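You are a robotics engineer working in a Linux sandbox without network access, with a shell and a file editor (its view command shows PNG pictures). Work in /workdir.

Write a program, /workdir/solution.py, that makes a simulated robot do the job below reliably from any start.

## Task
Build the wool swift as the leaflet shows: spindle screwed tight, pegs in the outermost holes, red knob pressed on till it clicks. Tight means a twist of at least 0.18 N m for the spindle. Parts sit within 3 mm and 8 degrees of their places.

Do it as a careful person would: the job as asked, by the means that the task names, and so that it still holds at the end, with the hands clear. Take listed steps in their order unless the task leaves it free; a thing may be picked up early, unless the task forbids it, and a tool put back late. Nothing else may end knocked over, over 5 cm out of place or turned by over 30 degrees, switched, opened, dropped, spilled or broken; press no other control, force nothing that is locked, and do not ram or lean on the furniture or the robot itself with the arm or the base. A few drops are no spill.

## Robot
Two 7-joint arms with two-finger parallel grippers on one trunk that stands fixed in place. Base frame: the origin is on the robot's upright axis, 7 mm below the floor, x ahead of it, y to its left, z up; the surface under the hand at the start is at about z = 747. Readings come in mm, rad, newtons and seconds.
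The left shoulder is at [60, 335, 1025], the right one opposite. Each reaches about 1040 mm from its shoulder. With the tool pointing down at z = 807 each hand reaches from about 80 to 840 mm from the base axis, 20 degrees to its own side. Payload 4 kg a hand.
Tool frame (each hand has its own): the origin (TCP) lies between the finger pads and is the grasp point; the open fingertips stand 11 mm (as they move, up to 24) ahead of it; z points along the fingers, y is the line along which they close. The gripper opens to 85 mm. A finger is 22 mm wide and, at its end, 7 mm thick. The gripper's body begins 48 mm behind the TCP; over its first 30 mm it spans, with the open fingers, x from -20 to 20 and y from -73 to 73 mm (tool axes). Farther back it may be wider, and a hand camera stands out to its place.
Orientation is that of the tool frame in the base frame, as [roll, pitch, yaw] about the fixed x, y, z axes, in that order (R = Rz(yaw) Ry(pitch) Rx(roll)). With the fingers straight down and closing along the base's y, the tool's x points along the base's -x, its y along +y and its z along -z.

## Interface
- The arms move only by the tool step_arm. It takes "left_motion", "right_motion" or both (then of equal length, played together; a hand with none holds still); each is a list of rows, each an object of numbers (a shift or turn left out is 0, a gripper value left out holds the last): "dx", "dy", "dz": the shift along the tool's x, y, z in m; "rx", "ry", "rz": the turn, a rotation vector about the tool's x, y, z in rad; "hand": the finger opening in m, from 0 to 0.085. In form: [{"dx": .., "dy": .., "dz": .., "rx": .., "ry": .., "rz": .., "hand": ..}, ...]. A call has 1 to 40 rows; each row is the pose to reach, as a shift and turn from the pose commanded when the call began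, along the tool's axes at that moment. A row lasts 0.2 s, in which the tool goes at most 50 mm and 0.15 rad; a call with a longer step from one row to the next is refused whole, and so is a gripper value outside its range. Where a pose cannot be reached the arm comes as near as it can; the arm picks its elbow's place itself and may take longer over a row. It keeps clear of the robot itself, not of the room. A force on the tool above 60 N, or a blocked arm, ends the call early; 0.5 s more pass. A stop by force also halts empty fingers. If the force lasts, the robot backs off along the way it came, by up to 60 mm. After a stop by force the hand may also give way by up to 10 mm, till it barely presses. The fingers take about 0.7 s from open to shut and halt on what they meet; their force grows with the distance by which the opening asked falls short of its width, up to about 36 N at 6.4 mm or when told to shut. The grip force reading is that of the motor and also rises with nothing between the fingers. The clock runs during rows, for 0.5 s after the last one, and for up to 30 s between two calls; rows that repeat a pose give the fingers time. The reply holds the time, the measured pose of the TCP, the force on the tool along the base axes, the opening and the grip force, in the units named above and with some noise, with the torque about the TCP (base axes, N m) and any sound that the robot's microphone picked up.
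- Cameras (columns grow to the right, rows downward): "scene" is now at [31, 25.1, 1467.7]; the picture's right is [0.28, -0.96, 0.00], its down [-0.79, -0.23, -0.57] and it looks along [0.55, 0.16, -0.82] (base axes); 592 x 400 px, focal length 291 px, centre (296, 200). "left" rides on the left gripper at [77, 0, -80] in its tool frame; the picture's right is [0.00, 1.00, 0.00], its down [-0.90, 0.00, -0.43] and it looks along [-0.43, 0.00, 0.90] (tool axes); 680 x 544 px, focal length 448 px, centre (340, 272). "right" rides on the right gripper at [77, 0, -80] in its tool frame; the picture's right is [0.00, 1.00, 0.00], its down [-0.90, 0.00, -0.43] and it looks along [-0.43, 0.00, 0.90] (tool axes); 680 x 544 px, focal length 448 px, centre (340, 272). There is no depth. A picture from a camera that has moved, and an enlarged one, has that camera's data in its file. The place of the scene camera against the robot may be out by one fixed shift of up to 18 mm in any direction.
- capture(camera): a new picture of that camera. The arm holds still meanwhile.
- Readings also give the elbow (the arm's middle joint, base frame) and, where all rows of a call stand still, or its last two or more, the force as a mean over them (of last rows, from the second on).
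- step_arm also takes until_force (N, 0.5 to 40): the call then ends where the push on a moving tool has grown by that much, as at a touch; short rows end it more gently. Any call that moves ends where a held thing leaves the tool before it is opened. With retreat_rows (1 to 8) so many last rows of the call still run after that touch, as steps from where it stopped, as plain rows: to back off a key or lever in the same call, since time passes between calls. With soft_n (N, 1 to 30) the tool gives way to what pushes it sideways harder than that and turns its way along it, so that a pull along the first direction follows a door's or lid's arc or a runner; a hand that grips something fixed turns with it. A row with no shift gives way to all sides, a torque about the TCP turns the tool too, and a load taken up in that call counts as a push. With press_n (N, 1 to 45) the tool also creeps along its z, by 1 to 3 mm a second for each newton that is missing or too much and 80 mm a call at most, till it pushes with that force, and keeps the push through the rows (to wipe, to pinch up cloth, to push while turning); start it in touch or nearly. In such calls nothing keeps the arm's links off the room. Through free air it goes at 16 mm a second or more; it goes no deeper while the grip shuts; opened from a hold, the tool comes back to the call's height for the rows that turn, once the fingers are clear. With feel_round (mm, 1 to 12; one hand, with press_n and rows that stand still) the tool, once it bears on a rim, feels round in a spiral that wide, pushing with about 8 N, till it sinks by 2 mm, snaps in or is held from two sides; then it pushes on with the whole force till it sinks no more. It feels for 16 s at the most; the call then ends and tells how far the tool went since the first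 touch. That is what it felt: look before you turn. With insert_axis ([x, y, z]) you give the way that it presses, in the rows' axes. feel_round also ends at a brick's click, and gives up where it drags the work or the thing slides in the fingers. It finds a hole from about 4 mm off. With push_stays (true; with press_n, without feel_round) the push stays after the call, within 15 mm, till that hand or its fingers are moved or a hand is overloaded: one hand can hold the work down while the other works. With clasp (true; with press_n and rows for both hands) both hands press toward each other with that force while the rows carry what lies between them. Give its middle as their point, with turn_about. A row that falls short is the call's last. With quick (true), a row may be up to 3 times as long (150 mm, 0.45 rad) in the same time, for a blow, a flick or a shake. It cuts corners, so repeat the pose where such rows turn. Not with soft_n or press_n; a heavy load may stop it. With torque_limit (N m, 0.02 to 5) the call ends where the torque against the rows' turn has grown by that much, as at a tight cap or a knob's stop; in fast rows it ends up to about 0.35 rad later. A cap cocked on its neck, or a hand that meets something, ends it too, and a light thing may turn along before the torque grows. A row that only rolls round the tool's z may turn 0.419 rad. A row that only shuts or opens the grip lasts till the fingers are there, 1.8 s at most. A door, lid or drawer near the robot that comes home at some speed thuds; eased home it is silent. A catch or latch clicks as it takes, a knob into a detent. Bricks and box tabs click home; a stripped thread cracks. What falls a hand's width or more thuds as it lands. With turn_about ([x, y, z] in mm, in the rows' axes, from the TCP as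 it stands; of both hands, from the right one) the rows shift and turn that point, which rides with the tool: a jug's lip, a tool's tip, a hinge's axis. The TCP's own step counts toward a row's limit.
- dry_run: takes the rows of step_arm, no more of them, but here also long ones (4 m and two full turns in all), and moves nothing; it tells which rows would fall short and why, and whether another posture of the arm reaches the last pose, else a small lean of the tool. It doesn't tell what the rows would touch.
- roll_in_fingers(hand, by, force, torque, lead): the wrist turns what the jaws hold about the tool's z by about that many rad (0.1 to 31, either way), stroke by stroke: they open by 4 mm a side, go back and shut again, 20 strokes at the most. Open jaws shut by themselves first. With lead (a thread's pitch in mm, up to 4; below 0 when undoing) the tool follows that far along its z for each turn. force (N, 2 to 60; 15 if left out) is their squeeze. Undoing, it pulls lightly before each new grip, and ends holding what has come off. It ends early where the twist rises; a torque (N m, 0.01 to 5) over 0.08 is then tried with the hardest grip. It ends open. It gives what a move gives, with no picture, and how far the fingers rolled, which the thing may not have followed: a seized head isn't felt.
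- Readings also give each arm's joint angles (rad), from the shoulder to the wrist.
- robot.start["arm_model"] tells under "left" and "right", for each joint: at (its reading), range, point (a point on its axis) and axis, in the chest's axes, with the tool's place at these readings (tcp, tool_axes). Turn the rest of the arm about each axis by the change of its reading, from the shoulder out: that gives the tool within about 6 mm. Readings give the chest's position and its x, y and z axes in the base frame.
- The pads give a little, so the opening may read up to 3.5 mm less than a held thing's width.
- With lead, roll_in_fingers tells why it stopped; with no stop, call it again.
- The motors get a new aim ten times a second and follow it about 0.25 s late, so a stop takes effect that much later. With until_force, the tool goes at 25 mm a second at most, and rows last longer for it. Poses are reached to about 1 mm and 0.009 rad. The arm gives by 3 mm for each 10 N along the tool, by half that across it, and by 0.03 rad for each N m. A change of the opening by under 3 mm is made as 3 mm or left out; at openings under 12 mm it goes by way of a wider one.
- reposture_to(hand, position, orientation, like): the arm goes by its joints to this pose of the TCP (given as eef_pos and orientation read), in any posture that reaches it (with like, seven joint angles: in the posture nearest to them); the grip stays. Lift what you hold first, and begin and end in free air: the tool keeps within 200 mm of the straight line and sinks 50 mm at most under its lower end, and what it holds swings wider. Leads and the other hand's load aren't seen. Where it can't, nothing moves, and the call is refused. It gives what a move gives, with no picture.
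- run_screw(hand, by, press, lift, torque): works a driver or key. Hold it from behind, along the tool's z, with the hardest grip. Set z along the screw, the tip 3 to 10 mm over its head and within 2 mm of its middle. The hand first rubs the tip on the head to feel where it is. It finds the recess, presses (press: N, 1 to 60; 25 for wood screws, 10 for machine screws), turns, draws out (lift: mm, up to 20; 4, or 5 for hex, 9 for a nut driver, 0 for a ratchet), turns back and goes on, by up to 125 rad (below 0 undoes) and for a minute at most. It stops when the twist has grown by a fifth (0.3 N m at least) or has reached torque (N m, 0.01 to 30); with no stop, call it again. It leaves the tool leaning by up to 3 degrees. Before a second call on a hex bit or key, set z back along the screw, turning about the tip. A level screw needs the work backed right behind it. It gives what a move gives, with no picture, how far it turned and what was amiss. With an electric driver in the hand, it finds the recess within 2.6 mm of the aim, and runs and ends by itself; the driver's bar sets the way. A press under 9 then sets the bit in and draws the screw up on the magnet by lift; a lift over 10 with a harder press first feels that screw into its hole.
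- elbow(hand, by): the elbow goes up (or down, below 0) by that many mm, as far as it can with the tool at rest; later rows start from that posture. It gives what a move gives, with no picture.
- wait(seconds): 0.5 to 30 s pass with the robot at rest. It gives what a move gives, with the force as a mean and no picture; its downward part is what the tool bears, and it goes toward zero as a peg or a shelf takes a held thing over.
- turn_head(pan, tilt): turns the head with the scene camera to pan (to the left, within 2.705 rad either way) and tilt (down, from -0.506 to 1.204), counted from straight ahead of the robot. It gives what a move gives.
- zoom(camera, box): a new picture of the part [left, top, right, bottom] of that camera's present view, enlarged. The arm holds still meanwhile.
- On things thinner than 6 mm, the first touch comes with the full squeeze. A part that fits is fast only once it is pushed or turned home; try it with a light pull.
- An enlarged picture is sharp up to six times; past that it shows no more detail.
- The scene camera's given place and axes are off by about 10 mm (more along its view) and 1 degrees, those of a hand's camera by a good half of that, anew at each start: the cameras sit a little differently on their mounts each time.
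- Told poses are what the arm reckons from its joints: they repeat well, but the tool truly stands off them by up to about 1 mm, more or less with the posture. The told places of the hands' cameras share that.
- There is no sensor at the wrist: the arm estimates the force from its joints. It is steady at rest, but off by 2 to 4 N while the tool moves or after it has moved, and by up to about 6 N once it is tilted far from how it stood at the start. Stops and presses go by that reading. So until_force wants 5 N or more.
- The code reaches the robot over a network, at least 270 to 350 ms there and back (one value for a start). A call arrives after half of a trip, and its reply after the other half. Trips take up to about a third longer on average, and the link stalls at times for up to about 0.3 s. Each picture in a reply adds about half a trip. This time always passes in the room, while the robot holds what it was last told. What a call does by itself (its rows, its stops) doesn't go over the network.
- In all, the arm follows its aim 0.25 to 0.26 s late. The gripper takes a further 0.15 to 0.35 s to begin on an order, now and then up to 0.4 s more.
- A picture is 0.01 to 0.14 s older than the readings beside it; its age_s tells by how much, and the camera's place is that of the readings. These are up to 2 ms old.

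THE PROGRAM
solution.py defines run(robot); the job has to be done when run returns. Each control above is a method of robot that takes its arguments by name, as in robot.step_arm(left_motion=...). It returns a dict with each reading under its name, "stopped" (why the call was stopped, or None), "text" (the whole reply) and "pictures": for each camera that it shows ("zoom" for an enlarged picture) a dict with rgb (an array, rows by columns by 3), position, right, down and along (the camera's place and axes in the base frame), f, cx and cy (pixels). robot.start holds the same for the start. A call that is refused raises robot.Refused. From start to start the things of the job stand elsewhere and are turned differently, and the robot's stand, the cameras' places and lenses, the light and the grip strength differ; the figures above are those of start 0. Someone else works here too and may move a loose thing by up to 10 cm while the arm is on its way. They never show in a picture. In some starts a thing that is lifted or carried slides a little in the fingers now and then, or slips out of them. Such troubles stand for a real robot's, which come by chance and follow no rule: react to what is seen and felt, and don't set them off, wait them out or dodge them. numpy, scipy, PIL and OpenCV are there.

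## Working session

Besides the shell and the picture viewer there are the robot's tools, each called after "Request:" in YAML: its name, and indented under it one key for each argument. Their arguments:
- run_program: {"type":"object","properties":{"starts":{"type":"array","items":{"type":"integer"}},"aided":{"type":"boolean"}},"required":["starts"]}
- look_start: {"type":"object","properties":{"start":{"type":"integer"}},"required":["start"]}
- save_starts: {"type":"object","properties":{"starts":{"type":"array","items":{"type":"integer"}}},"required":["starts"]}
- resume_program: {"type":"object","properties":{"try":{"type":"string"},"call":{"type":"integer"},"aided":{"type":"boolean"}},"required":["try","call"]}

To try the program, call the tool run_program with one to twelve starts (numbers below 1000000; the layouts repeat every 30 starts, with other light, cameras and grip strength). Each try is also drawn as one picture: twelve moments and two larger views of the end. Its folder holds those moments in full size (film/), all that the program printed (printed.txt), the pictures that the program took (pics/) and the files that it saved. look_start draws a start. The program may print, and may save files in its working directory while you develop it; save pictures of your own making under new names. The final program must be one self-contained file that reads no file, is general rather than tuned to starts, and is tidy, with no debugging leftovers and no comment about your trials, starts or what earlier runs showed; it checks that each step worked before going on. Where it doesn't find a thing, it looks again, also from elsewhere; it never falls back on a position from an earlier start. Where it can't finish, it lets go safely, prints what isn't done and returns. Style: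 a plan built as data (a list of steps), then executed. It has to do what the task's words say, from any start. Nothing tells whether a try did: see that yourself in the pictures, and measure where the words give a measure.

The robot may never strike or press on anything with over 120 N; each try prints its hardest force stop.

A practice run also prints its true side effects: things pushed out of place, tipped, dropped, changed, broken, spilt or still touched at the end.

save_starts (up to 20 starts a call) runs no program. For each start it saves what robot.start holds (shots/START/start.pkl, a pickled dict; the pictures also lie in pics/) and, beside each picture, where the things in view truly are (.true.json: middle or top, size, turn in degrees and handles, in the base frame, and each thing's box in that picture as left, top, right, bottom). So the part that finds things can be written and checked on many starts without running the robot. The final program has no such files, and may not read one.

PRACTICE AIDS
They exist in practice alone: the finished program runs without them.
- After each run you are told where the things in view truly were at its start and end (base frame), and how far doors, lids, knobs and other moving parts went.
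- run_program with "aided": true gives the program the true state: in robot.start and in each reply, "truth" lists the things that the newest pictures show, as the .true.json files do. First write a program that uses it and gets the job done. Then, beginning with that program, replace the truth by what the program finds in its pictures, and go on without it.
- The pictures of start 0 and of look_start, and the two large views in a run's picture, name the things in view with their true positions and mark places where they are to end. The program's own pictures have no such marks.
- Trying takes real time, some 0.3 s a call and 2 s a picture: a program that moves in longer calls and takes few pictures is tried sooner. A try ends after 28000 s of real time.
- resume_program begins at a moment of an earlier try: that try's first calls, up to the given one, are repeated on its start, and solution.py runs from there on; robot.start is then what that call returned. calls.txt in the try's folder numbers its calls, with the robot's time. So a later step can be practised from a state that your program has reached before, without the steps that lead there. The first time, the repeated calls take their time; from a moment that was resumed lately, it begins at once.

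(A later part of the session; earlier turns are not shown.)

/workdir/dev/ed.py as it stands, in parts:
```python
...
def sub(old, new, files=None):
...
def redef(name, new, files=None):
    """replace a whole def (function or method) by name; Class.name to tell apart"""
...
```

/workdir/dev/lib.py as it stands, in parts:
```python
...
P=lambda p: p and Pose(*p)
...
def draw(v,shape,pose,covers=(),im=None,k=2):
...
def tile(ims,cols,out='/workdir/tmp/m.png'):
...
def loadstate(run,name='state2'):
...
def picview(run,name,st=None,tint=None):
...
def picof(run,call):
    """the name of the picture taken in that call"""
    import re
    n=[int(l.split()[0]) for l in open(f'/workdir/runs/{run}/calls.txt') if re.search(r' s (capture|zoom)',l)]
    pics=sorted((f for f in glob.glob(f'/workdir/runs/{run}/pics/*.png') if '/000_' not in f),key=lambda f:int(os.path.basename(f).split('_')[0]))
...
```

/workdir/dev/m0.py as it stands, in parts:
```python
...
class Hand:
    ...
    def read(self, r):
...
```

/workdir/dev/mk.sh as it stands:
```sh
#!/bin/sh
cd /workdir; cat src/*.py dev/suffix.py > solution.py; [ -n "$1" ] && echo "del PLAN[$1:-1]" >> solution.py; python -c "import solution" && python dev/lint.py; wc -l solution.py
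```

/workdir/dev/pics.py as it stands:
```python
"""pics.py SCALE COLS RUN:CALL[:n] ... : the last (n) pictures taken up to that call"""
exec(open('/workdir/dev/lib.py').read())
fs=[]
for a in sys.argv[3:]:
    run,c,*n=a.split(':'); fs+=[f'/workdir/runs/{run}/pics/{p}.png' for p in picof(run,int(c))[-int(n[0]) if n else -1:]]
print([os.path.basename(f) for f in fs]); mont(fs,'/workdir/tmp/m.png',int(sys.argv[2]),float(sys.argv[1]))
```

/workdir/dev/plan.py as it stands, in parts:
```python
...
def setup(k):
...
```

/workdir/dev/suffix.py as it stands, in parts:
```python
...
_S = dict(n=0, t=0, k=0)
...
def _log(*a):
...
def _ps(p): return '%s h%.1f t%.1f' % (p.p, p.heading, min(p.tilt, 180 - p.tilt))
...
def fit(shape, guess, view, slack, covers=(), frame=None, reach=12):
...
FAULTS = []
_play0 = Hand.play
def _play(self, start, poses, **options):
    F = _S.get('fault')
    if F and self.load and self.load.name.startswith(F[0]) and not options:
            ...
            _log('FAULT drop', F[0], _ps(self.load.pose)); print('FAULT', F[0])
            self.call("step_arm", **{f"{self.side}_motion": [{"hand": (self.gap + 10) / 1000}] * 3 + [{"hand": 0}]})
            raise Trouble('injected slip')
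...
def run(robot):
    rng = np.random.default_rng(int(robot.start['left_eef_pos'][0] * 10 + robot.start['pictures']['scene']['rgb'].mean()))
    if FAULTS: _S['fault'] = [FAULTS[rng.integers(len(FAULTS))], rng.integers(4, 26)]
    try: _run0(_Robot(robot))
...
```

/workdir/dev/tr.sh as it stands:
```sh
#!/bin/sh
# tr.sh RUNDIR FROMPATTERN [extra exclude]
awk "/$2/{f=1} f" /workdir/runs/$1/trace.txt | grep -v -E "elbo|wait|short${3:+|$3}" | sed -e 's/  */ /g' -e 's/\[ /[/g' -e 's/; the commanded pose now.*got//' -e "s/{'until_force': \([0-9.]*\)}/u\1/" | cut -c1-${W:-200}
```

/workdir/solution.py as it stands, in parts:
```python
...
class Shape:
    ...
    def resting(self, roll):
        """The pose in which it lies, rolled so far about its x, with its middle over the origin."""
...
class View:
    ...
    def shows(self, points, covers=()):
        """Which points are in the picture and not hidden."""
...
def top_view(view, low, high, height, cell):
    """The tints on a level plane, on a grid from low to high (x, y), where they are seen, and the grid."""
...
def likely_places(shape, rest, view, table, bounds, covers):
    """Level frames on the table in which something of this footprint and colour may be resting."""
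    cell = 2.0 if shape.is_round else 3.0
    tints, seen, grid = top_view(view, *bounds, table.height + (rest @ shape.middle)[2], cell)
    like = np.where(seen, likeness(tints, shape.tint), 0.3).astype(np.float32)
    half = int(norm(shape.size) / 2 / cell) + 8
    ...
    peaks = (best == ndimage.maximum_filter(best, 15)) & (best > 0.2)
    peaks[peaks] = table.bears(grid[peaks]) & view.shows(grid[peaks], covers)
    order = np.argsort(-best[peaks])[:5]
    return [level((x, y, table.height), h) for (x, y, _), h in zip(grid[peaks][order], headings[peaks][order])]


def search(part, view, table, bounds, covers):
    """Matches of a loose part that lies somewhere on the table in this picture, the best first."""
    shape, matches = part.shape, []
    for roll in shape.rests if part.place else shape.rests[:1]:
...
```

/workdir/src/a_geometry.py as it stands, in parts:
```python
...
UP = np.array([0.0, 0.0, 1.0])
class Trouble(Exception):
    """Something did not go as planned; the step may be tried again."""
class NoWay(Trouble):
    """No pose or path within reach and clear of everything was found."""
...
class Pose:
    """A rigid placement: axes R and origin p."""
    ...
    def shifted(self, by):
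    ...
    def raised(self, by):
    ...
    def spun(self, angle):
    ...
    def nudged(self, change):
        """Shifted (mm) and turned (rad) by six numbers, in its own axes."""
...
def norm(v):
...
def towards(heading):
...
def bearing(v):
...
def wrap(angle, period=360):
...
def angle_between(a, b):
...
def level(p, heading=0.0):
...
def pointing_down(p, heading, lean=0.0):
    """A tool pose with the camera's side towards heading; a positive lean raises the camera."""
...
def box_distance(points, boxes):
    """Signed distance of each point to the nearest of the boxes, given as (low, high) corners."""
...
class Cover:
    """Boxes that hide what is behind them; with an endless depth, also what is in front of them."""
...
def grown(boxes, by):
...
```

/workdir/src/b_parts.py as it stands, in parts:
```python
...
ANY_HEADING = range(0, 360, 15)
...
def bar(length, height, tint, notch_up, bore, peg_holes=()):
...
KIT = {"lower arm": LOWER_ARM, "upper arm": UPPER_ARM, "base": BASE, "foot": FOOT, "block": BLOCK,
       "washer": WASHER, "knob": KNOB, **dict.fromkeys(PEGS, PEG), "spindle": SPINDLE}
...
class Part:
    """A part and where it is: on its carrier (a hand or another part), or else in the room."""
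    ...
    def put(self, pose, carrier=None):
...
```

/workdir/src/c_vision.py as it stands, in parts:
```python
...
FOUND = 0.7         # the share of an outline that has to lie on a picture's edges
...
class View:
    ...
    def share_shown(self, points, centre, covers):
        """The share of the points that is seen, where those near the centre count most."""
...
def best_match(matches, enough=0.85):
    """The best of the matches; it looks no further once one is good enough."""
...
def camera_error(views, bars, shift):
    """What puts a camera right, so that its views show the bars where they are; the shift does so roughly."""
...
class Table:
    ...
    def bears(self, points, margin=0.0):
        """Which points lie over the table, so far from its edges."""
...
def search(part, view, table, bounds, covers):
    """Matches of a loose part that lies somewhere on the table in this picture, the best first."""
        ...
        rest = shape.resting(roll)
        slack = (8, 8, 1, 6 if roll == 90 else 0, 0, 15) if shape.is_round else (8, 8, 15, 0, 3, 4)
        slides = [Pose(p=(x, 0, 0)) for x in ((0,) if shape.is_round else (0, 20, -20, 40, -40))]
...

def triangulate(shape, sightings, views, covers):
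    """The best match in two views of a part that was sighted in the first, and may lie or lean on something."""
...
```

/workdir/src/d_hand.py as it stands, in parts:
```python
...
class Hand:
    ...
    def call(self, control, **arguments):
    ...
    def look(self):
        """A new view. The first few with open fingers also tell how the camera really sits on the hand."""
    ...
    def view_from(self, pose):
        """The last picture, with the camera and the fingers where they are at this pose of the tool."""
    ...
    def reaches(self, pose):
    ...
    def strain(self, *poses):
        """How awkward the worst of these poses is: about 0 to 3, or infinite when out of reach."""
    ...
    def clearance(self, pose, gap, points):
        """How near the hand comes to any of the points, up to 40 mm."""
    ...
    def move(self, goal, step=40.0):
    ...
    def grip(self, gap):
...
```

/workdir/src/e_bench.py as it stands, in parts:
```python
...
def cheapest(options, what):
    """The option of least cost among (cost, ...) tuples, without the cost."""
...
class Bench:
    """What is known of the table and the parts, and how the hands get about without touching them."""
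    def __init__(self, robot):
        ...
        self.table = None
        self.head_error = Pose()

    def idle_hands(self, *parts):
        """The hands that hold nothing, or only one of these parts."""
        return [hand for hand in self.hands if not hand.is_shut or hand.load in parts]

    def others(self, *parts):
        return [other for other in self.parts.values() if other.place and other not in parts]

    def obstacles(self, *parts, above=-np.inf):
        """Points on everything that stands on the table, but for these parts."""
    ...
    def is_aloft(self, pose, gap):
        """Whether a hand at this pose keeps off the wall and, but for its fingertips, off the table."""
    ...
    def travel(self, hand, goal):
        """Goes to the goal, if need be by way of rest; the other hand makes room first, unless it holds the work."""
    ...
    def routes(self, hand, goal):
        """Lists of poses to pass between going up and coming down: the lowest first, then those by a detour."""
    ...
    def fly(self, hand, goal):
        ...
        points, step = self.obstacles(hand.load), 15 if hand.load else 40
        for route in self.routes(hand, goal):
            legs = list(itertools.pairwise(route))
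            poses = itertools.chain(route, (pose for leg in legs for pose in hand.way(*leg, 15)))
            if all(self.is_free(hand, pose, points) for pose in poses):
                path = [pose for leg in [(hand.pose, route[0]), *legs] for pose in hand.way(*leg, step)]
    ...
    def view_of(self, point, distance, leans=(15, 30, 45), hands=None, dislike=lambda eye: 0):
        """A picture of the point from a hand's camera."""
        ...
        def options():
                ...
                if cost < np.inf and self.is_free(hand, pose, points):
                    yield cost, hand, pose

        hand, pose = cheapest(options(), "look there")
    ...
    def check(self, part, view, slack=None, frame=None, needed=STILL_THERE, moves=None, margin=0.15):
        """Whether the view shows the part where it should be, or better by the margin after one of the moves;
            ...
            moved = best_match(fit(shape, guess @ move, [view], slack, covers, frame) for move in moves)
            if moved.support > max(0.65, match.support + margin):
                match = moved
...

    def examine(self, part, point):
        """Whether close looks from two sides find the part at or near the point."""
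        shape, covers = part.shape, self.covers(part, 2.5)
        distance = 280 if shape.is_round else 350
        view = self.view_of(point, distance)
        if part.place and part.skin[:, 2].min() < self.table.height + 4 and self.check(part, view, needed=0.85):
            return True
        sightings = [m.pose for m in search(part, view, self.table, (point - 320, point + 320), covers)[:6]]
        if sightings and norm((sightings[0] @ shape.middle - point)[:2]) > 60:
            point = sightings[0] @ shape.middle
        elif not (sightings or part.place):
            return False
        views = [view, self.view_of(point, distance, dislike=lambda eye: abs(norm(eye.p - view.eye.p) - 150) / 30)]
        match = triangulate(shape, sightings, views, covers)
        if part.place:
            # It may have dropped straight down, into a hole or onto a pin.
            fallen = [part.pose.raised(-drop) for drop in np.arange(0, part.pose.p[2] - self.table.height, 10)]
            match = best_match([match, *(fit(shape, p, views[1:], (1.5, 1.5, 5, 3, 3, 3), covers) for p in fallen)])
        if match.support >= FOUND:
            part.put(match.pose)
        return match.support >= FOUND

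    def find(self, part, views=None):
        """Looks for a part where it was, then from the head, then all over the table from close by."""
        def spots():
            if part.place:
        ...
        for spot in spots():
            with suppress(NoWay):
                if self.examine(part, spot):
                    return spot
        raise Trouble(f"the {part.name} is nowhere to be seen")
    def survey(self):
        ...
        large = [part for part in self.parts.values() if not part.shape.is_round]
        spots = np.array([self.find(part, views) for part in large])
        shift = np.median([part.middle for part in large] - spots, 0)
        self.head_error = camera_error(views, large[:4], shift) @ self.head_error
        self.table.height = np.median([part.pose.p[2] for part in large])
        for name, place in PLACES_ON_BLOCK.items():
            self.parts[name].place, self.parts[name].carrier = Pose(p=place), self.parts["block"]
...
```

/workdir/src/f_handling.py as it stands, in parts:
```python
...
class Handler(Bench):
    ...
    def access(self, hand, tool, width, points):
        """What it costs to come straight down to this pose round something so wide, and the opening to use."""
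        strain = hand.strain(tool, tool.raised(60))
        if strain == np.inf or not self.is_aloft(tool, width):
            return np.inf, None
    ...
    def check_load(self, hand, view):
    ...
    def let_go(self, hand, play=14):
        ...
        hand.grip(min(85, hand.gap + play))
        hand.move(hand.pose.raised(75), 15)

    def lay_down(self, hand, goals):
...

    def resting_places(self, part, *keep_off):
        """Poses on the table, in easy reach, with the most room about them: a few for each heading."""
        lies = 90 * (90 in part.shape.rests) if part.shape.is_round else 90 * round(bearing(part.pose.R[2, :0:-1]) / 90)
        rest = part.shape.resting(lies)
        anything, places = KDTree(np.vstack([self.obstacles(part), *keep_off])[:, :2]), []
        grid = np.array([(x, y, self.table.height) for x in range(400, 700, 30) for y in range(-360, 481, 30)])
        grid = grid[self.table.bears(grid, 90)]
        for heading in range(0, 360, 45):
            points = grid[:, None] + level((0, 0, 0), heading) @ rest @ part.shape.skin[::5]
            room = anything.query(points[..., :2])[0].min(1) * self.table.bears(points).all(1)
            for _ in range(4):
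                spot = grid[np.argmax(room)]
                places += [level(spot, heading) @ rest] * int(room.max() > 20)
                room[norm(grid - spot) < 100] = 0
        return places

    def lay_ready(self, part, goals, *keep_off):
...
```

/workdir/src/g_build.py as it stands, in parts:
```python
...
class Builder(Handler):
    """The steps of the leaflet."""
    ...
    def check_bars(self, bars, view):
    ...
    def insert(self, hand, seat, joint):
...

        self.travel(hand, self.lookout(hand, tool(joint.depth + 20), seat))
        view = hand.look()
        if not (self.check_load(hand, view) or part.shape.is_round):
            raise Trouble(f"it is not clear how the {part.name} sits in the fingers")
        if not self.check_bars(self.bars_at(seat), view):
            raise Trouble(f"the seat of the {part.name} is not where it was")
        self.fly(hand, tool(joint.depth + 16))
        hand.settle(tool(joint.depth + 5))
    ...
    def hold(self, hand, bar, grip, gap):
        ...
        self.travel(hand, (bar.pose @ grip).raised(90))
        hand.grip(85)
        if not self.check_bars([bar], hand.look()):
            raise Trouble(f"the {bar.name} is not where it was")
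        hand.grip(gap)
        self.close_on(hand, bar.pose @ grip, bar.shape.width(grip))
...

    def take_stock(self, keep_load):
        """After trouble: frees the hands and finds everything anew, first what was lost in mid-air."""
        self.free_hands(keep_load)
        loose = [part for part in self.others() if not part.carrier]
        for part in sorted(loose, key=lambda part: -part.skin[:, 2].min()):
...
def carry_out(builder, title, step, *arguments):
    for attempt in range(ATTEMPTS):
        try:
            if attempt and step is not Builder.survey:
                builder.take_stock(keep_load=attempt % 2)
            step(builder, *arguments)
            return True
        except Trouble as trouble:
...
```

```bash
cd /workdir && cat > tmp/e.py <<'E'
import sys; sys.path.insert(0,'dev')
from ed import *
sub('''        self.head_error = Pose()

''','''        self.head_error = Pose()
        self.last_views = deque(maxlen=2)
        self.setbacks = 0           # how often the present step has failed

    def whim(self):
        """A random cost, so that a step that keeps failing is not tried the same way each time."""
        return random.random() * np.clip(self.setbacks - 1, 0, 2)

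''')
sub('''import re
''','''import random
import re
from collections import deque
''')
redef('Bench.is_free','''
    def is_free(self, hand, pose, points, at_a_pinch=False):
        """Whether the hand and its load can be at this pose with room to spare."""
        room = hand.clearance(pose, hand.gap, points)
        if hand.load:
            corners = hand.load.shape.corners
            box = np.array([(corners.min(0), corners.max(0))])
            room = box_distance((pose @ hand.load.place).inv @ points, box).min(initial=room)
        return (room > 6 if at_a_pinch else room > 12 and hand.reaches(pose)) and self.is_aloft(pose, hand.gap)
''')
sub('''        for route in self.routes(hand, goal):
''','''        for at_a_pinch, route in ((each, route) for each in (False, True) for route in self.routes(hand, goal)):
''')
sub('''all(self.is_free(hand, pose, points) for pose in poses)''','''all(self.is_free(hand, pose, points, at_a_pinch) for pose in poses)''')
sub('''                    yield cost, hand, pose
''','''                    yield cost + self.whim(), hand, pose
''')
sub('''            hand.grip(85)
        return hand.look()
''','''            hand.grip(85)
        self.last_views.append(hand.look())
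        return self.last_views[-1]
''')
sub('''if moved.support > max(0.65, match.support + margin):''','''if moved.support > max(0.65, match.support + margin * (match.support >= needed)):''')
redef('Bench.examine','''
    def examine(self, part, point):
        """Whether close looks from two sides find the part at or near the point."""
        shape, covers = part.shape, self.covers(part, 2.5)
        distance = 280 if shape.is_round else 350
        view = self.view_of(point, distance)
        if part.place and part.skin[:, 2].min() < self.table.height + 4 and self.check(part, view, needed=0.85):
            return True
        sightings = search(part, view, self.table, (point - 320, point + 320), covers)[:6]
        if sightings and sightings[0].support > 0.4 and norm((sightings[0].pose @ shape.middle - point)[:2]) > 60:
            point = sightings[0].pose @ shape.middle
        elif not (sightings or part.place):
            return False
        views = [view, self.view_of(point, distance, dislike=lambda eye: abs(norm(eye.p - view.eye.p) - 150) / 30)]
        match = triangulate(shape, [sighting.pose for sighting in sightings], views, covers)
        if part.place:
            # It may have dropped straight down, into a hole or onto a pin.
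            fallen = [part.pose.raised(-drop) for drop in np.arange(0, part.pose.p[2] - self.table.height, 10)]
            match = best_match([match, *(fit(shape, p, views[1:], (1.5, 1.5, 5, 3, 3, 3), covers) for p in fallen)])
        if match.support >= FOUND:
            # Both its ends look alike, but what it carries would be looked for at the wrong one.
            is_reversed = part.place and not shape.is_round and match.pose.x @ part.pose.x < 0
            part.put(match.pose.spun(180) if is_reversed else match.pose)
        return match.support >= FOUND
''')
sub('''        spots = np.array([self.find(part, views) for part in large])
        shift = np.median([part.middle for part in large] - spots, 0)
        self.head_error = camera_error(views, large[:4], shift) @ self.head_error
        self.table.height = np.median([part.pose.p[2] for part in large])
''','''        shifts, heights = [], []
        for part in large:
            spot = self.find(part, views)
            shifts.append(part.middle - spot)
            heights += [fit(part.shape, level(part.pose.p, part.pose.heading), [view], (5, 5, 8, 0, 0, 2)).pose.p[2]
                        for view in self.last_views]
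        self.table.height = np.median(heights)
        for part in large:
            part.put(level((*part.middle[:2], self.table.height), part.pose.heading))
        self.head_error = camera_error(views, large[:4], np.median(shifts, 0)) @ self.head_error
''')
sub('''slack = (8, 8, 1, 6 if roll == 90 else 0, 0, 15) if''','''slack = (8, 8, 12, 6, 6 * (roll != 90), 15) if''')
sub('''        strain = hand.strain(tool, tool.raised(60))
''','''        strain = hand.strain(tool, tool.raised(60)) + self.whim()
''')
sub('''        hand.move(hand.pose.raised(75), 15)
''','''        hand.move(hand.pose.raised(np.clip(self.table.height + 225 - hand.pose.p[2], 0, 75)), 15)
''')
redef('Builder.lookout','''
    def lookouts(self, hand, tool, seat):
        """Poses near the tool's from which the camera looks down on the load and its seat, side by side."""
        part, points, covers = hand.load, self.obstacles(hand.load), self.covers(hand.load)
        bars, marks = np.vstack([bar.skin for bar in self.bars_at(seat)]), [part.shape.skin, *part.shape.rims[:1]]

        def cost(pose):
            view, load = hand.view_from(pose), pose @ part.place
            return (norm((pose.p - tool.p) / (300, 300, 60)) + min(hand.strain(pose), 5) / 10 + self.whim() / 3
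                    + max(0, angle_between(view.eye.p - seat.pose.p, UP) - 50) / 15
                    - 3 * view.share_shown(bars, seat.pose.p, [Cover(load, grown(part.shape.boxes, 3))])
                    - 2 * sum(view.share_shown(load @ each, load.p, covers) for each in marks))

        lean = np.arctan2(tool.x[2], -tool.z[2])
        steep = tool.nudged((0, 0, 0, 0, np.clip(lean, -0.2, 0.7) - lean, 0))
        poses = [steep.shifted(aside * towards(heading) + up * UP)
                 for aside in (25, 55, 90, 130) for heading in range(0, 360, 30) for up in (0, 30, 80)]
        best = []
        for pose in sorted((pose for pose in poses if self.is_free(hand, pose, points)), key=cost):
            if all(norm(pose.p - other.p) > 45 for other in best):
                best.append(pose)
        if not best:
            raise NoWay(f"there is no way to see the seat of the {part.name}")
        return best[:3]
''')
sub('''        self.travel(hand, self.lookout(hand, tool(joint.depth + 20), seat))
        view = hand.look()
        if not (self.check_load(hand, view) or part.shape.is_round):
            raise Trouble(f"it is not clear how the {part.name} sits in the fingers")
        if not self.check_bars(self.bars_at(seat), view):
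            raise Trouble(f"the seat of the {part.name} is not where it was")
''','''        for lookout in self.lookouts(hand, tool(joint.depth + 20), seat):
            self.travel(hand, lookout)
            view = hand.look()
            if (self.check_load(hand, view) or part.shape.is_round) and self.check_bars(self.bars_at(seat), view):
                break
        else:
            raise Trouble(f"the {part.name} and its seat are not seen where they should be")
''')
redef('Handler.resting_places','''
    def resting_places(self, part, *keep_off):
        """Poses on the table, in easy reach, with the most room about them: a few for each heading."""
        rolls = part.shape.rests[:2] if part.shape.is_round else [90 * round(bearing(part.pose.R[2, :0:-1]) / 90)]
        anything, places = KDTree(np.vstack([self.obstacles(part), *keep_off])[:, :2]), []
        grid = np.array([(x, y, self.table.height) for x in range(400, 700, 30) for y in range(-360, 481, 30)])
        grid = grid[self.table.bears(grid, 90)]
        for rest, heading in itertools.product(map(part.shape.resting, rolls), range(0, 360, 45)):
            points = grid[:, None] + level((0, 0, 0), heading) @ rest @ part.shape.skin[::5]
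            room = anything.query(points[..., :2])[0].min(1) * self.table.bears(points).all(1)
            for _ in range(4):
                spot = grid[np.argmax(room)]
                places += [level(spot, heading) @ rest] * int(room.max() > 20)
                room[norm(grid - spot) < 100] = 0
        return places
''')
sub('''        self.free_hands(keep_load)
''','''        with suppress(NoWay):
            self.free_hands(keep_load=self.setbacks % 2)
''')
sub('''def take_stock(self, keep_load):''','''def take_stock(self):''')
sub('''    for attempt in range(ATTEMPTS):
        try:
            if attempt and step is not Builder.survey:
                builder.take_stock(keep_load=attempt % 2)
''','''    for attempt in range(ATTEMPTS):
        builder.setbacks = attempt
        try:
            if attempt and step is not Builder.survey:
                builder.take_stock()
''')
t=open('dev/suffix.py').read()
a=t.index("    F = _S.get('fault')"); b=t.index("            self.call(\"step_arm\"")
t=t[:a]+'''    F = self.load and _S['faults'].get(self.load.name)
    if F and not options:
        F[1] -= len(poses)
        if F[1] < 0:
            del _S['faults'][F[0]]; _play0(self, start, poses[:max(1, len(poses) + F[1])])
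            _log('FAULT drop', F[0], _ps(self.load.pose))
'''+t[b:]
t=t.replace("if FAULTS: _S['fault'] = [FAULTS[rng.integers(len(FAULTS))], rng.integers(4, 26)]","_S['faults'] = {n: [n, rng.integers(4, 30)] for n in FAULTS}")
open('dev/suffix.py','w').write(t)
E
python tmp/e.py && sh dev/mk.sh
cat > dev/refind.py <<'E'
"""refind.py RUN TROUBLECALL PART CALL.. : replays the search on recorded pictures"""
exec(open('/workdir/dev/lib.py').read())
def bench(run,tc):
    st=loadstate(run,'trouble%s'%tc); b=Builder.__new__(Builder); b.table=st['T']; b.hands=[]; b.parts={n:Part(n,KIT[n]) for n in KIT}
    for n,(pl,c) in st['parts'].items():
        b.parts[n].place=P(pl); b.parts[n].carrier=b.parts.get(c)
        if c in('left','right'): b.parts[n].place=Pose(*st['poses'][c=='right'][:2])@P(pl)
    return b,st
if __name__=='__main__':
    run,tc,name,*calls=sys.argv[1:]; b,st=bench(run,tc); part=b.parts[name]; ims=[]
    for c in calls:
        vs=[picview(run,p,st) for p in picof(run,int(c))]; cov=b.covers(part,2.5); pt=part.middle
        S=search(part,vs[0],b.table,(pt-320,pt+320),cov)[:6]
        for m in S[:4]: print('  %.2f'%m.support,m.pose@part.shape.middle,'%.0f'%m.pose.tilt)
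        m=triangulate(part.shape,[s.pose for s in S],vs,cov); print('tri %.2f'%m.support,m.pose and (m.pose@part.shape.middle,round(m.pose.tilt)))
        for v in vs: ims.append(draw(v,part.shape,m.pose if m.support>.3 else S[0].pose,cov,k=.9) if S else cv2.resize(v.rgb[...,::-1],None,fx=.9,fy=.9))
    tile(ims,2)
E
python dev/refind.py 037_start7 215 washer 230 276
```

```text
1809 solution.py
  0.19 [ 246.21 -235.52  750.57] 1
  0.18 [516.79   2.45 757.59] 1
  0.13 [ 296.59 -130.16  752.18] 1
  0.12 [633.69 -13.75 757.39] 1
tri 0.11 (array([ 232.27, -231.23,  742.27]), 24)
  0.23 [ 717.59 -510.79  756.46] 0
  0.16 [ 602.57 -520.22  751.88] 1
  0.00 [ 476.96 -169.17  754.06] 0
  0.00 [ 398.96 -183.17  754.06] 0
tri 0.00 (array([ 403.04, -245.15,  799.06]), 25)
```

```bash
cd /workdir && cat > tmp/e.py <<'E'
import sys; sys.path.insert(0,'dev')
from ed import *
sub('''    """Level frames on the table in which something of this footprint and colour may be resting."""
    cell = 2.0 if shape.is_round else 3.0
    tints, seen, grid = top_view(view, *bounds, table.height + (rest @ shape.middle)[2], cell)
''','''    """Level frames, on the table or on what covers it, in which something of this footprint and colour may rest."""
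    cell, middle = 2.0 if shape.is_round else 3.0, rest @ shape.middle
    tints, seen, grid = top_view(view, *bounds, table.height + middle[2], cell)
''')
sub('''    peaks[peaks] = table.bears(grid[peaks]) & view.shows(grid[peaks], covers)
    order = np.argsort(-best[peaks])[:5]
    return [level((x, y, table.height), h) for (x, y, _), h in zip(grid[peaks][order], headings[peaks][order])]
''','''    peaks[peaks] = table.bears(grid[peaks])
    places = []
    for k in np.argsort(-best[peaks]):
        ray = view.eye.p - grid[peaks][k]
        lifted = grid[peaks][k] + np.outer(range(0, 100, 10), ray / ray[2])
        places += [level(point - middle, headings[peaks][k]) for point in lifted[view.shows(lifted, covers)][:1]]
    return places[:5]
''')
E
python tmp/e.py && python dev/refind.py 037_start7 215 washer 276 && sh dev/mk.sh && echo "FAULTS[:] = ['washer','knob','peg 1','peg 2','peg 3','peg 4']; ATTEMPTS=5" >> solution.py
```

```text
  1.00 [ 532.2  -272.38  778.53] 0
  0.23 [ 717.59 -510.79  756.46] 0
  0.16 [ 602.57 -520.22  751.88] 1
  0.00 [ 476.96 -169.17  754.06] 0
tri 0.92 (array([ 531.91, -272.47,  777.52]), 4)
1813 solution.py
```

Request:
run_program:
  starts: [28,27,7,19,1,2]
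  aided: true

```text
start 28: the program ran to its end; ended at 1180 s after 433 calls; force stops 0; side effects: none; picture: runs/038_start28/film.png
truly, at the start (base frame, mm): swift base middle [500.0, 30.0, 747.0], turned 116.0 degrees; cross foot middle [322.0, 38.0, 747.0], turned 66.0 degrees; thick washer middle [438.0, -341.0, 763.0], turned 175.0 degrees; swift arm middle [503.0, 253.0, 746.0], turned 180.0 degrees; swift arm middle [455.0, 348.0, 746.0], turned -4.0 degrees; skein peg middle [364.0, -269.0, 800.0], turned 175.0 degrees; skein peg middle [414.0, -274.0, 800.0], turned 175.0 degrees; skein peg middle [463.0, -278.0, 800.0], turned 175.0 degrees; skein peg middle [513.0, -283.0, 800.0], turned 175.0 degrees; spindle middle [420.0, -171.0, 757.0], turned -98.0 degrees; red knob middle [504.0, -347.0, 769.0], turned -95.0 degrees; wool ball middle [787.0, -585.0, 768.0], turned -129.0 degrees; drilled block middle [435.0, -311.0, 751.0], turned -95.0 degrees; wool ball middle [824.0, -484.0, 768.0], turned -179.0 degrees; leaflet middle [790.0, -46.0, 871.0], turned -94.0 degrees
truly, at the end (base frame, mm): swift base middle [438.0, 46.0, 747.0], turned 74.0 degrees; cross foot middle [438.0, 46.0, 747.0], turned -15.0 degrees; thick washer middle [438.0, 46.0, 801.0], turned -68.0 degrees; swift arm middle [438.0, 45.0, 813.0], turned 180.0 degrees; swift arm middle [438.0, 45.0, 813.0], turned -90.0 degrees; skein peg middle [364.0, -269.0, 800.0], turned 175.0 degrees; skein peg middle [414.0, -274.0, 800.0], turned 172.0 degrees; skein peg middle [464.0, -278.0, 800.0], turned 162.0 degrees; skein peg middle [513.0, -283.0, 800.0], turned 175.0 degrees; spindle middle [438.0, 46.0, 788.0], turned 165.0 degrees; red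 knob middle [492.0, -289.0, 769.0], turned -78.0 degrees; drilled block middle [435.0, -311.0, 751.0], turned -95.0 degrees; wool ball middle [787.0, -585.0, 768.0], turned -129.0 degrees; wool ball middle [824.0, -484.0, 768.0], turned -179.0 degrees
put the washer on: injected slip
press the knob on till it clicks: injected slip
press the knob on till it clicks: there is no way to lay the knob ready
press the knob on till it clicks: there is no way to lay the knob ready
press the knob on till it clicks: there is no way to lay the knob ready
press the knob on till it clicks: there is no way to lay the knob ready
Not done: press the knob on till it clicks; push peg 1 into an outermost hole; push peg 2 into an outermost hole; push peg 3 into an outermost hole; push peg 4 into an outermost hole; press the knob on again if it has popped off; stand clear

start 27: the program ran to its end; ended at 2022 s after 833 calls; force stops 0; side effects: none; picture: runs/038_start27/film.png
truly, at the start (base frame, mm): swift base middle [505.0, 19.0, 758.0], turned 155.0 degrees; cross foot middle [553.0, 161.0, 758.0], turned 1.0 degrees; thick washer middle [536.0, -205.0, 774.0], turned 137.0 degrees; swift arm middle [548.0, 337.0, 757.0], turned -9.0 degrees; swift arm middle [562.0, 453.0, 757.0], turned -12.0 degrees; skein peg middle [522.0, -102.0, 811.0], turned 137.0 degrees; skein peg middle [559.0, -137.0, 811.0], turned 137.0 degrees; skein peg middle [595.0, -171.0, 811.0], turned 137.0 degrees; skein peg middle [632.0, -205.0, 811.0], turned 137.0 degrees; spindle middle [490.0, -356.0, 768.0], turned 24.0 degrees; red knob middle [586.0, -250.0, 780.0], turned -133.0 degrees; drilled block middle [553.0, -179.0, 762.0], turned -133.0 degrees; wool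 ball middle [822.0, -406.0, 779.0], turned 176.0 degrees; wool ball middle [775.0, -504.0, 779.0], turned -134.0 degrees
truly, at the end (base frame, mm): swift base middle [394.0, 146.0, 758.0], turned -136.0 degrees; cross foot middle [394.0, 146.0, 758.0], turned -45.0 degrees; swift arm middle [394.0, 146.0, 824.0], turned -1.0 degrees; swift arm middle [394.0, 146.0, 824.0], turned -91.0 degrees; skein peg middle [184.0, 150.0, 874.0], turned 103.0 degrees; skein peg middle [398.0, 356.0, 876.0], turned 15.0 degrees; skein peg middle [389.0, -64.0, 874.0], turned -162.0 degrees; skein peg middle [604.0, 142.0, 874.0], turned -119.0 degrees; spindle middle [394.0, 146.0, 799.0], turned 29.0 degrees; red knob middle [394.0, 146.0, 844.0], turned -40.0 degrees; wool ball middle [775.0, -504.0, 779.0], turned -134.0 degrees; drilled block middle [552.0, -181.0, 762.0], turned -133.0 degrees; wool ball middle [822.0, -406.0, 779.0], turned 176.0 degrees
put the washer on: injected slip
press the knob on till it clicks: injected slip
push peg 1 into an outermost hole: injected slip
push peg 2 into an outermost hole: injected slip
push peg 3 into an outermost hole: injected slip
push peg 3 into an outermost hole: injected slip
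push peg 4 into an outermost hole: the peg 4 is not seen in its place
The swift is built.

start 7: the program ran to its end; ended at 1860 s after 821 calls; force stops 0; side effects: none; picture: runs/038_start7/film.png
truly, at the start (base frame, mm): swift base middle [516.0, 101.0, 758.0], turned -46.0 degrees; cross foot middle [408.0, 258.0, 758.0], turned 175.0 degrees; thick washer middle [525.0, -275.0, 774.0], turned -167.0 degrees; swift arm middle [452.0, 393.0, 757.0], turned -176.0 degrees; swift arm middle [544.0, 506.0, 757.0], turned 3.0 degrees; skein peg middle [432.0, -230.0, 811.0], turned -167.0 degrees; skein peg middle [481.0, -219.0, 811.0], turned -167.0 degrees; skein peg middle [530.0, -208.0, 811.0], turned -167.0 degrees; skein peg middle [579.0, -197.0, 811.0], turned -167.0 degrees; spindle middle [297.0, -357.0, 768.0], turned 44.0 degrees; red knob middle [590.0, -261.0, 780.0], turned -77.0 degrees; drilled block middle [513.0, -247.0, 762.0], turned -77.0 degrees; leaflet middle [787.0, 150.0, 882.0], turned -86.0 degrees; wool ball middle [820.0, -311.0, 779.0], turned -178.0 degrees; wool ball middle [784.0, -412.0, 779.0], turned -128.0 degrees
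truly, at the end (base frame, mm): swift base middle [439.0, 77.0, 758.0], turned -17.0 degrees; cross foot middle [439.0, 77.0, 758.0], turned -105.0 degrees; swift arm middle [439.0, 77.0, 824.0], turned 29.0 degrees; swift arm middle [439.0, 77.0, 824.0], turned -62.0 degrees; skein peg middle [339.0, 263.0, 874.0], turned -23.0 degrees; skein peg middle [256.0, -25.0, 874.0], turned 90.0 degrees; skein peg middle [537.0, 18.0, 758.0], turned -112.0 degrees; skein peg middle [585.0, -87.0, 758.0], turned 154.0 degrees; spindle middle [439.0, 77.0, 799.0], turned 27.0 degrees; red knob middle [439.0, 77.0, 844.0], turned 35.0 degrees; drilled block middle [512.0, -247.0, 762.0], turned -77.0 degrees; wool ball middle [784.0, -412.0, 779.0], turned -128.0 degrees
put the washer on: injected slip
press the knob on till it clicks: injected slip
push peg 1 into an outermost hole: injected slip
push peg 1 into an outermost hole: injected slip
push peg 1 into an outermost hole: the peg 2 did not go down
push peg 2 into an outermost hole: injected slip
push peg 2 into an outermost hole: injected slip
push peg 3 into an outermost hole: there is no way to lay the peg 3 ready
push peg 3 into an outermost hole: there is no way to lay the peg 3 ready
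push peg 3 into an outermost hole: there is no way to lay the peg 3 ready
push peg 3 into an outermost hole: there is no way to lay the peg 3 ready
push peg 3 into an outermost hole: there is no way to lay the peg 3 ready
Not done: push peg 3 into an outermost hole; push peg 4 into an outermost hole; press the knob on again if it has popped off; stand clear

start 19: the program ran to its end; ended at 2416 s after 979 calls; force stops 0; side effects: swift peg1 on the floor; picture: runs/038_start19/film.png
truly, at the start (base frame, mm): swift base middle [546.0, -41.0, 755.0], turned -89.0 degrees; cross foot middle [690.0, 432.0, 755.0], turned -174.0 degrees; thick washer middle [606.0, -343.0, 770.0], turned -170.0 degrees; swift arm middle [668.0, 248.0, 754.0], turned 7.0 degrees; swift arm middle [738.0, 345.0, 754.0], turned -2.0 degrees; skein peg middle [515.0, -294.0, 808.0], turned -170.0 degrees; skein peg middle [564.0, -285.0, 808.0], turned -170.0 degrees; skein peg middle [614.0, -276.0, 808.0], turned -170.0 degrees; skein peg middle [663.0, -267.0, 808.0], turned -170.0 degrees; spindle middle [740.0, -100.0, 764.0], turned 59.0 degrees; red knob middle [672.0, -331.0, 777.0], turned -80.0 degrees; drilled block middle [595.0, -315.0, 759.0], turned -80.0 degrees
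truly, at the end (base frame, mm): swift base middle [527.0, 16.0, 755.0], turned -135.0 degrees; cross foot middle [527.0, 16.0, 755.0], turned 135.0 degrees; swift arm middle [527.0, 16.0, 821.0], turned -90.0 degrees; swift arm middle [527.0, 16.0, 821.0], turned 1.0 degrees; skein peg middle [389.0, -179.0, 15.0], turned 73.0 degrees; skein peg middle [557.0, -295.0, 775.0], turned -170.0 degrees; skein peg middle [493.0, -209.0, 755.0], turned 91.0 degrees; skein peg middle [663.0, -268.0, 808.0], turned -169.0 degrees; red knob middle [527.0, 16.0, 841.0], turned 4.0 degrees; drilled block middle [596.0, -318.0, 759.0], turned -79.0 degrees
lay the base where there is room: the base is not where it was
lay the base where there is room: the left fingers did not close on the part
cross the foot over the base: the foot is not seen in its place
put the washer on: injected slip
press the knob on till it clicks: injected slip
push peg 1 into an outermost hole: injected slip
push peg 1 into an outermost hole: injected slip
push peg 1 into an outermost hole: injected slip
push peg 1 into an outermost hole: the peg 1 is nowhere to be seen
push peg 1 into an outermost hole: the peg 1 is nowhere to be seen
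Not done: push peg 1 into an outermost hole; push peg 2 into an outermost hole; push peg 3 into an outermost hole; push peg 4 into an outermost hole; press the knob on again if it has popped off; stand clear

start 1: the program ran to its end; ended at 716 s after 324 calls; force stops 0; side effects: none; picture: runs/038_start1/film.png
truly, at the start (base frame, mm): swift base middle [574.0, -30.0, 746.0], turned 165.0 degrees; cross foot middle [679.0, 95.0, 746.0], turned 165.0 degrees; thick washer middle [540.0, -307.0, 761.0], turned 147.0 degrees; swift arm middle [810.0, 211.0, 745.0], turned 5.0 degrees; swift arm middle [673.0, 317.0, 745.0], turned 12.0 degrees; skein peg middle [508.0, -209.0, 799.0], turned 147.0 degrees; skein peg middle [550.0, -236.0, 799.0], turned 147.0 degrees; skein peg middle [592.0, -263.0, 799.0], turned 147.0 degrees; skein peg middle [634.0, -290.0, 799.0], turned 147.0 degrees; spindle middle [740.0, -361.0, 755.0], turned 85.0 degrees; red knob middle [596.0, -343.0, 768.0], turned -123.0 degrees; drilled block middle [552.0, -279.0, 750.0], turned -123.0 degrees
truly, at the end (base frame, mm): swift base middle [574.0, -30.0, 746.0], turned 165.0 degrees; cross foot middle [679.0, 95.0, 746.0], turned 165.0 degrees; thick washer middle [540.0, -307.0, 761.0], turned 147.0 degrees; swift arm middle [810.0, 211.0, 745.0], turned 5.0 degrees; swift arm middle [673.0, 317.0, 745.0], turned 12.0 degrees; skein peg middle [508.0, -209.0, 799.0], turned 147.0 degrees; skein peg middle [550.0, -236.0, 799.0], turned 147.0 degrees; skein peg middle [592.0, -263.0, 799.0], turned 147.0 degrees; skein peg middle [634.0, -290.0, 799.0], turned 147.0 degrees; spindle middle [740.0, -361.0, 755.0], turned 85.0 degrees; red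 knob middle [596.0, -343.0, 768.0], turned -123.0 degrees; drilled block middle [552.0, -279.0, 750.0], turned -123.0 degrees
find the parts: the lower arm is nowhere to be seen
find the parts: the lower arm is nowhere to be seen
find the parts: the lower arm is nowhere to be seen
find the parts: the upper arm is nowhere to be seen
find the parts: the lower arm is nowhere to be seen
Not done: find the parts; lay the base where there is room; cross the foot over the base; screw the spindle in tight; put the washer on; put the lower arm on; cross the upper arm over it; press the knob on till it clicks; push peg 1 into an outermost hole; push peg 2 into an outermost hole; push peg 3 into an outermost hole; push peg 4 into an outermost hole; press the knob on again if it has popped off; stand clear

start 2: the program ran to its end; ended at 1427 s after 568 calls; force stops 0; side effects: none; picture: runs/038_start2/film.png
truly, at the start (base frame, mm): swift base middle [556.0, 1.0, 741.0], turned 79.0 degrees; cross foot middle [450.0, 122.0, 741.0], turned -87.0 degrees; thick washer middle [514.0, -332.0, 757.0], turned 167.0 degrees; swift arm middle [674.0, 11.0, 740.0], turned 86.0 degrees; swift arm middle [696.0, 312.0, 740.0], turned -16.0 degrees; skein peg middle [450.0, -251.0, 794.0], turned 167.0 degrees; skein peg middle [499.0, -262.0, 794.0], turned 167.0 degrees; skein peg middle [548.0, -273.0, 794.0], turned 167.0 degrees; skein peg middle [597.0, -284.0, 794.0], turned 167.0 degrees; spindle middle [617.0, -467.0, 751.0], turned 120.0 degrees; red knob middle [579.0, -347.0, 763.0], turned -103.0 degrees; drilled block middle [516.0, -301.0, 745.0], turned -103.0 degrees; leaflet middle [847.0, -22.0, 865.0], turned -97.0 degrees
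truly, at the end (base frame, mm): swift base middle [452.0, 46.0, 741.0], turned -18.0 degrees; cross foot middle [452.0, 46.0, 741.0], turned -107.0 degrees; thick washer middle [453.0, 47.0, 795.0], turned -71.0 degrees; swift arm middle [452.0, 47.0, 807.0], turned 118.0 degrees; swift arm middle [452.0, 47.0, 807.0], turned 29.0 degrees; skein peg middle [493.0, -138.0, 741.0], turned -81.0 degrees; skein peg middle [409.0, -111.0, 741.0], turned -60.0 degrees; skein peg middle [472.0, -122.0, 751.0], turned -173.0 degrees; skein peg middle [596.0, -284.0, 794.0], turned 167.0 degrees; spindle middle [452.0, 46.0, 782.0], turned 36.0 degrees; red knob middle [452.0, 46.0, 827.0], turned 53.0 degrees; drilled block middle [515.0, -302.0, 745.0], turned -103.0 degrees; wool ball middle [778.0, -597.0, 762.0], turned -137.0 degrees; wool ball middle [829.0, -502.0, 762.0], turned 173.0 degrees
put the washer on: injected slip
press the knob on till it clicks: injected slip
push peg 1 into an outermost hole: injected slip
push peg 1 into an outermost hole: the peg 1 is not seen in its place
push peg 1 into an outermost hole: injected slip
push peg 1 into an outermost hole: injected slip
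push peg 1 into an outermost hole: the peg 3 is not seen in its place
Not done: push peg 1 into an outermost hole; push peg 2 into an outermost hole; push peg 3 into an outermost hole; push peg 4 into an outermost hole; press the knob on again if it has popped off; stand clear
```

```bash
cd /workdir && W=130 dev/tr.sh 038_start1 STEP "turn r" | head -24; ls runs/038_start1/pics/*.png | wc -l; python dev/pics.py 0.6 4 038_start1:8 038_start1:10 038_start1:30:2 038_start1:36:2 038_start1:48:2; python - <<'E'
exec(open('dev/lib.py').read())
f=sorted(glob.glob('runs/038_start1/trouble*'))[0]; T=loadstate('038_start1',os.path.basename(f)[:-4])['T']; print(T.bounds,T.left_edge[:,::20])
E
```

```text
4 3 STEP find the parts cpu 0
27 50 examine lower arm [550. -500. 747.] False 
30 55 examine lower arm [750. -500. 747.] False 
32 60 examine lower arm [550. -280. 747.] False 
35 68 examine lower arm [750. -280. 747.] False 
39 75 examine lower arm [550. -60. 747.] False 
47 94 examine lower arm [550. 160. 747.] False 
55 117 examine lower arm [550. 380. 747.] False 
57 121 TROUBLE the lower arm is nowhere to be seen
77 158 examine lower arm [550. -500. 747.] False 
82 166 examine lower arm [750. -500. 747.] False 
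84 171 examine lower arm [550. -280. 747.] False 
87 179 examine lower arm [750. -280. 747.] False 
91 186 examine lower arm [550. -60. 747.] False 
99 202 examine lower arm [550. 160. 747.] False 
108 225 examine lower arm [550. 380. 747.] False 
110 229 TROUBLE the lower arm is nowhere to be seen
129 265 examine lower arm [550. -500. 747.] False 
134 273 examine lower arm [750. -500. 747.] False 
136 279 examine lower arm [550. -280. 747.] False 
141 291 examine lower arm [750. -280. 747.] False 
146 301 examine lower arm [550. -60. 747.] False 
151 311 examine lower arm [750. -60. 747.] False 
159 332 examine lower arm [550. 160. 747.] False 
135
['004_right.png', '013_zoom.png', '034_right.png', '038_right.png', '040_right.png', '045_right.png', '057_right.png', '061_right.png']
(array([ 390., -725.,  747.]), array([1135.,  555.,  747.])) [[ 415.  515.  615.  715.  815.  915. 1015. 1115.]
 [ 540.  545.  550.  550.  555.  555.  555.  540.]]
```

View /workdir/tmp/m.png

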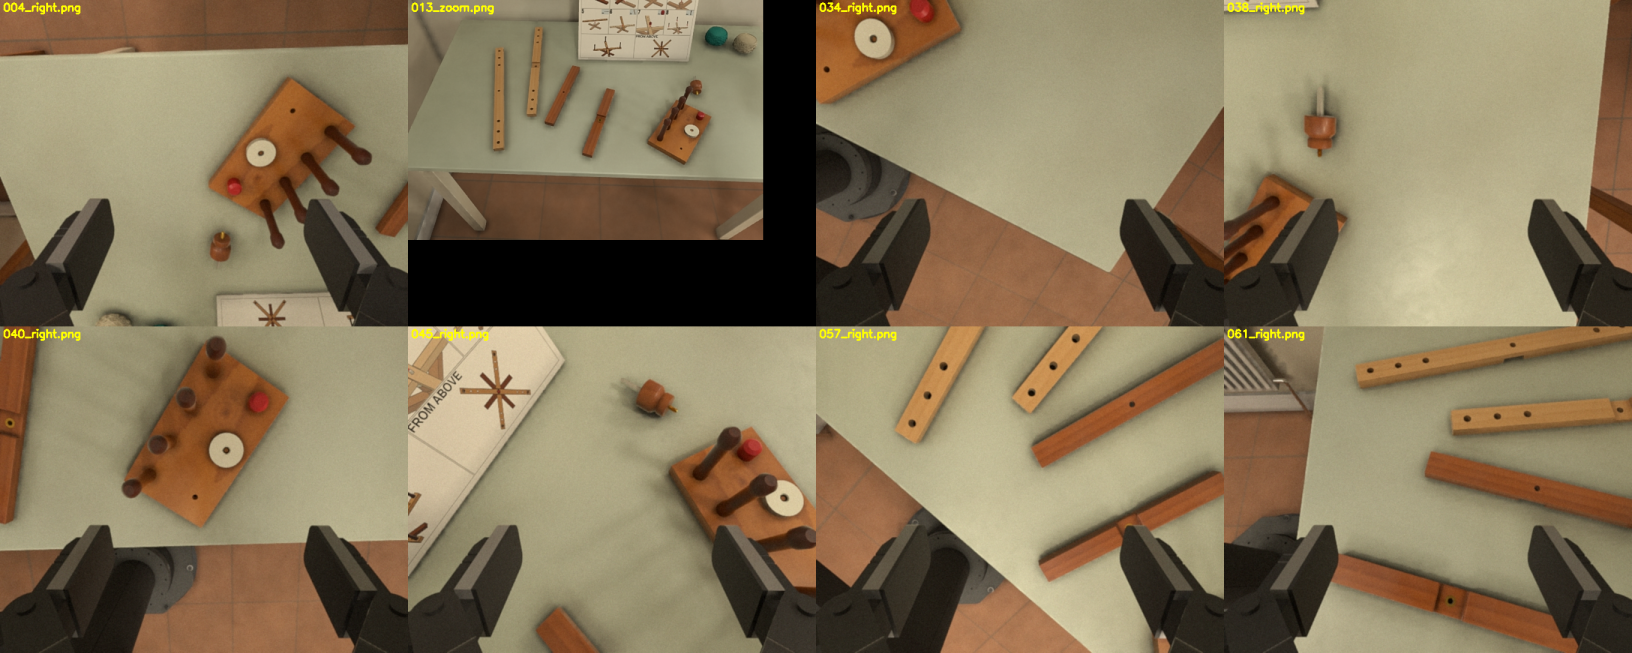

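```bash
cd /workdir && cat > tmp/v.py <<'E'
exec(open('/workdir/dev/plan.py').read().split("if __name__")[0])
Bench.travel=lambda s,h,p: setattr(s,'chosen',(h,p))
b=setup(1); b.table=loadstate('038_start1','trouble57')['T']
for x in range(950,350,-75):
    row=''
    for y in range(550,-700,-100):
        pt=np.array([x,y,750.])
        try:
            b.view_of(pt,350); h,p=b.chosen; e=(p@h.mount).p
            b.view_of(pt,350,dislike=lambda eye: abs(norm(eye.p - e) - 150) / 30); h2,p2=b.chosen
            row+=' %s%2.0f/%3.0f%s'%(h.side[0],angle_between(e-pt,UP),norm((p2@h2.mount).p-e),' ' if h.view_from(p).shows(pt[None])[0] and h2.view_from(p2).shows(pt[None])[0] else '!')
        except NoWay: row+='    -    '
    print(x,row)
E
python tmp/v.py | cut -c1-70 | head -4; cat > tmp/e.py <<'E'
import sys; sys.path.insert(0,'dev')
from ed import *
redef('Bench.view_of','''
    def view_of(self, point, distance, leans=(15, 30, 45, 60), hands=None, dislike=lambda eye: 0):
        """A picture of the point from a hand's camera, which stays short of it if it is too far away."""
        points, hands = self.obstacles(), hands or [hand for hand in self.hands if not hand.holds_work]
        options = []
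        for hand, heading, lean, short in itertools.product(hands, ANY_HEADING, leans, (0, 50, 110)):
            pose = pointing_down((-short, 0, 0), heading, lean)
            pose = pose.shifted(point - pose.R @ (hand.mount @ (0, -0.17 * distance, distance)))
            cost = (hand.strain(pose) + abs(lean - leans[0]) / 30 + dislike(pose @ hand.mount) + 5 * bool(hand.load)
                    + (norm(pose.p - hand.pose.p) + abs(wrap(heading - hand.pose.heading))) / 400 + short / 35)
            options.append((cost + self.whim(), hand, pose))
        free = (option for option in sorted(options, key=first) if self.is_free(*option[1:], points))
        hand, pose = cheapest(itertools.islice(free, 1), "look there")
        self.travel(hand, pose)
        if not hand.load:
            hand.grip(85)
        self.last_views.append(hand.look())
        return self.last_views[-1]
''')
E
python tmp/e.py; time python tmp/v.py
```

```text
950  l29/112  l29/ 98  l29/ 45     -        -     r29/  0  r29/ 93  r2
875  l14/ 98  l14/112  l29/ 98     -        -     r29/ 45  r14/112  r1
800  l14/112  l14/ 93  l14/ 98  l29/  0  r29/ 90  r14/132  r14/132  r1
725  l 1/ 92  l 1/183  l14/ 93  l29/ 45  l14/154  r14/154  r14/123  r 
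950  l29/112  l29/ 98  l29/ 93  l48/ 67  r36/  0  r29/142  r29/ 93  r29/ 98  r14/112  r44/ 76  r29/107  r29/142  r29/142 
875  l14/145  l14/112  l29/ 98  l44/ 72  r32/145  r29/147  r14/112  r14/132  r14/ 93  r29/ 93  r14/146  r14/132  r14/112 
800  l14/112  l14/ 93  l14/145  l29/107  r29/140  r14/132  r14/132  r14/ 92  r14/ 93  r14/141  r14/146  r14/112  r14/132 
725  l 1/141  l 1/183  l14/ 93  l29/118  l14/154  r14/154  r14/123  r 1/180  r14/ 98  r29/112  r14/ 93  r 1/141  r14/132 
650  l 1/141  l 1/138  l 1/184  l14/151  l 1/182  l 1/ 93  r 1/178  r 1/184  l14/132  r14/112  r 1/184  r 1/141  r 1/142 
575  l 1/ 93  l 1/ 93  l 1/ 93  l 1/182  l 1/175  l 1/ 93  r 1/175  r 1/180  r 1/175  r 1/184  r 1/ 93  r 1/ 92  r 1/141 
500  l 1/ 93  l 1/ 93  l 1/ 93  l 1/184  l 1/174  l 1/174  r 1/174  r 1/175  r 1/184  r 1/184  r 1/ 93  r 1/ 92  r 1/ 93 
425  l 1/175  l 1/174  l 1/174  l 1/174  l 1/174  l 1/174  r 1/174  r 1/174  r 1/174  r 1/174  r 1/ 93  r 1/175  r 1/178 
real	0m23.951s
user	0m23.909s
sys	0m0.094s
```

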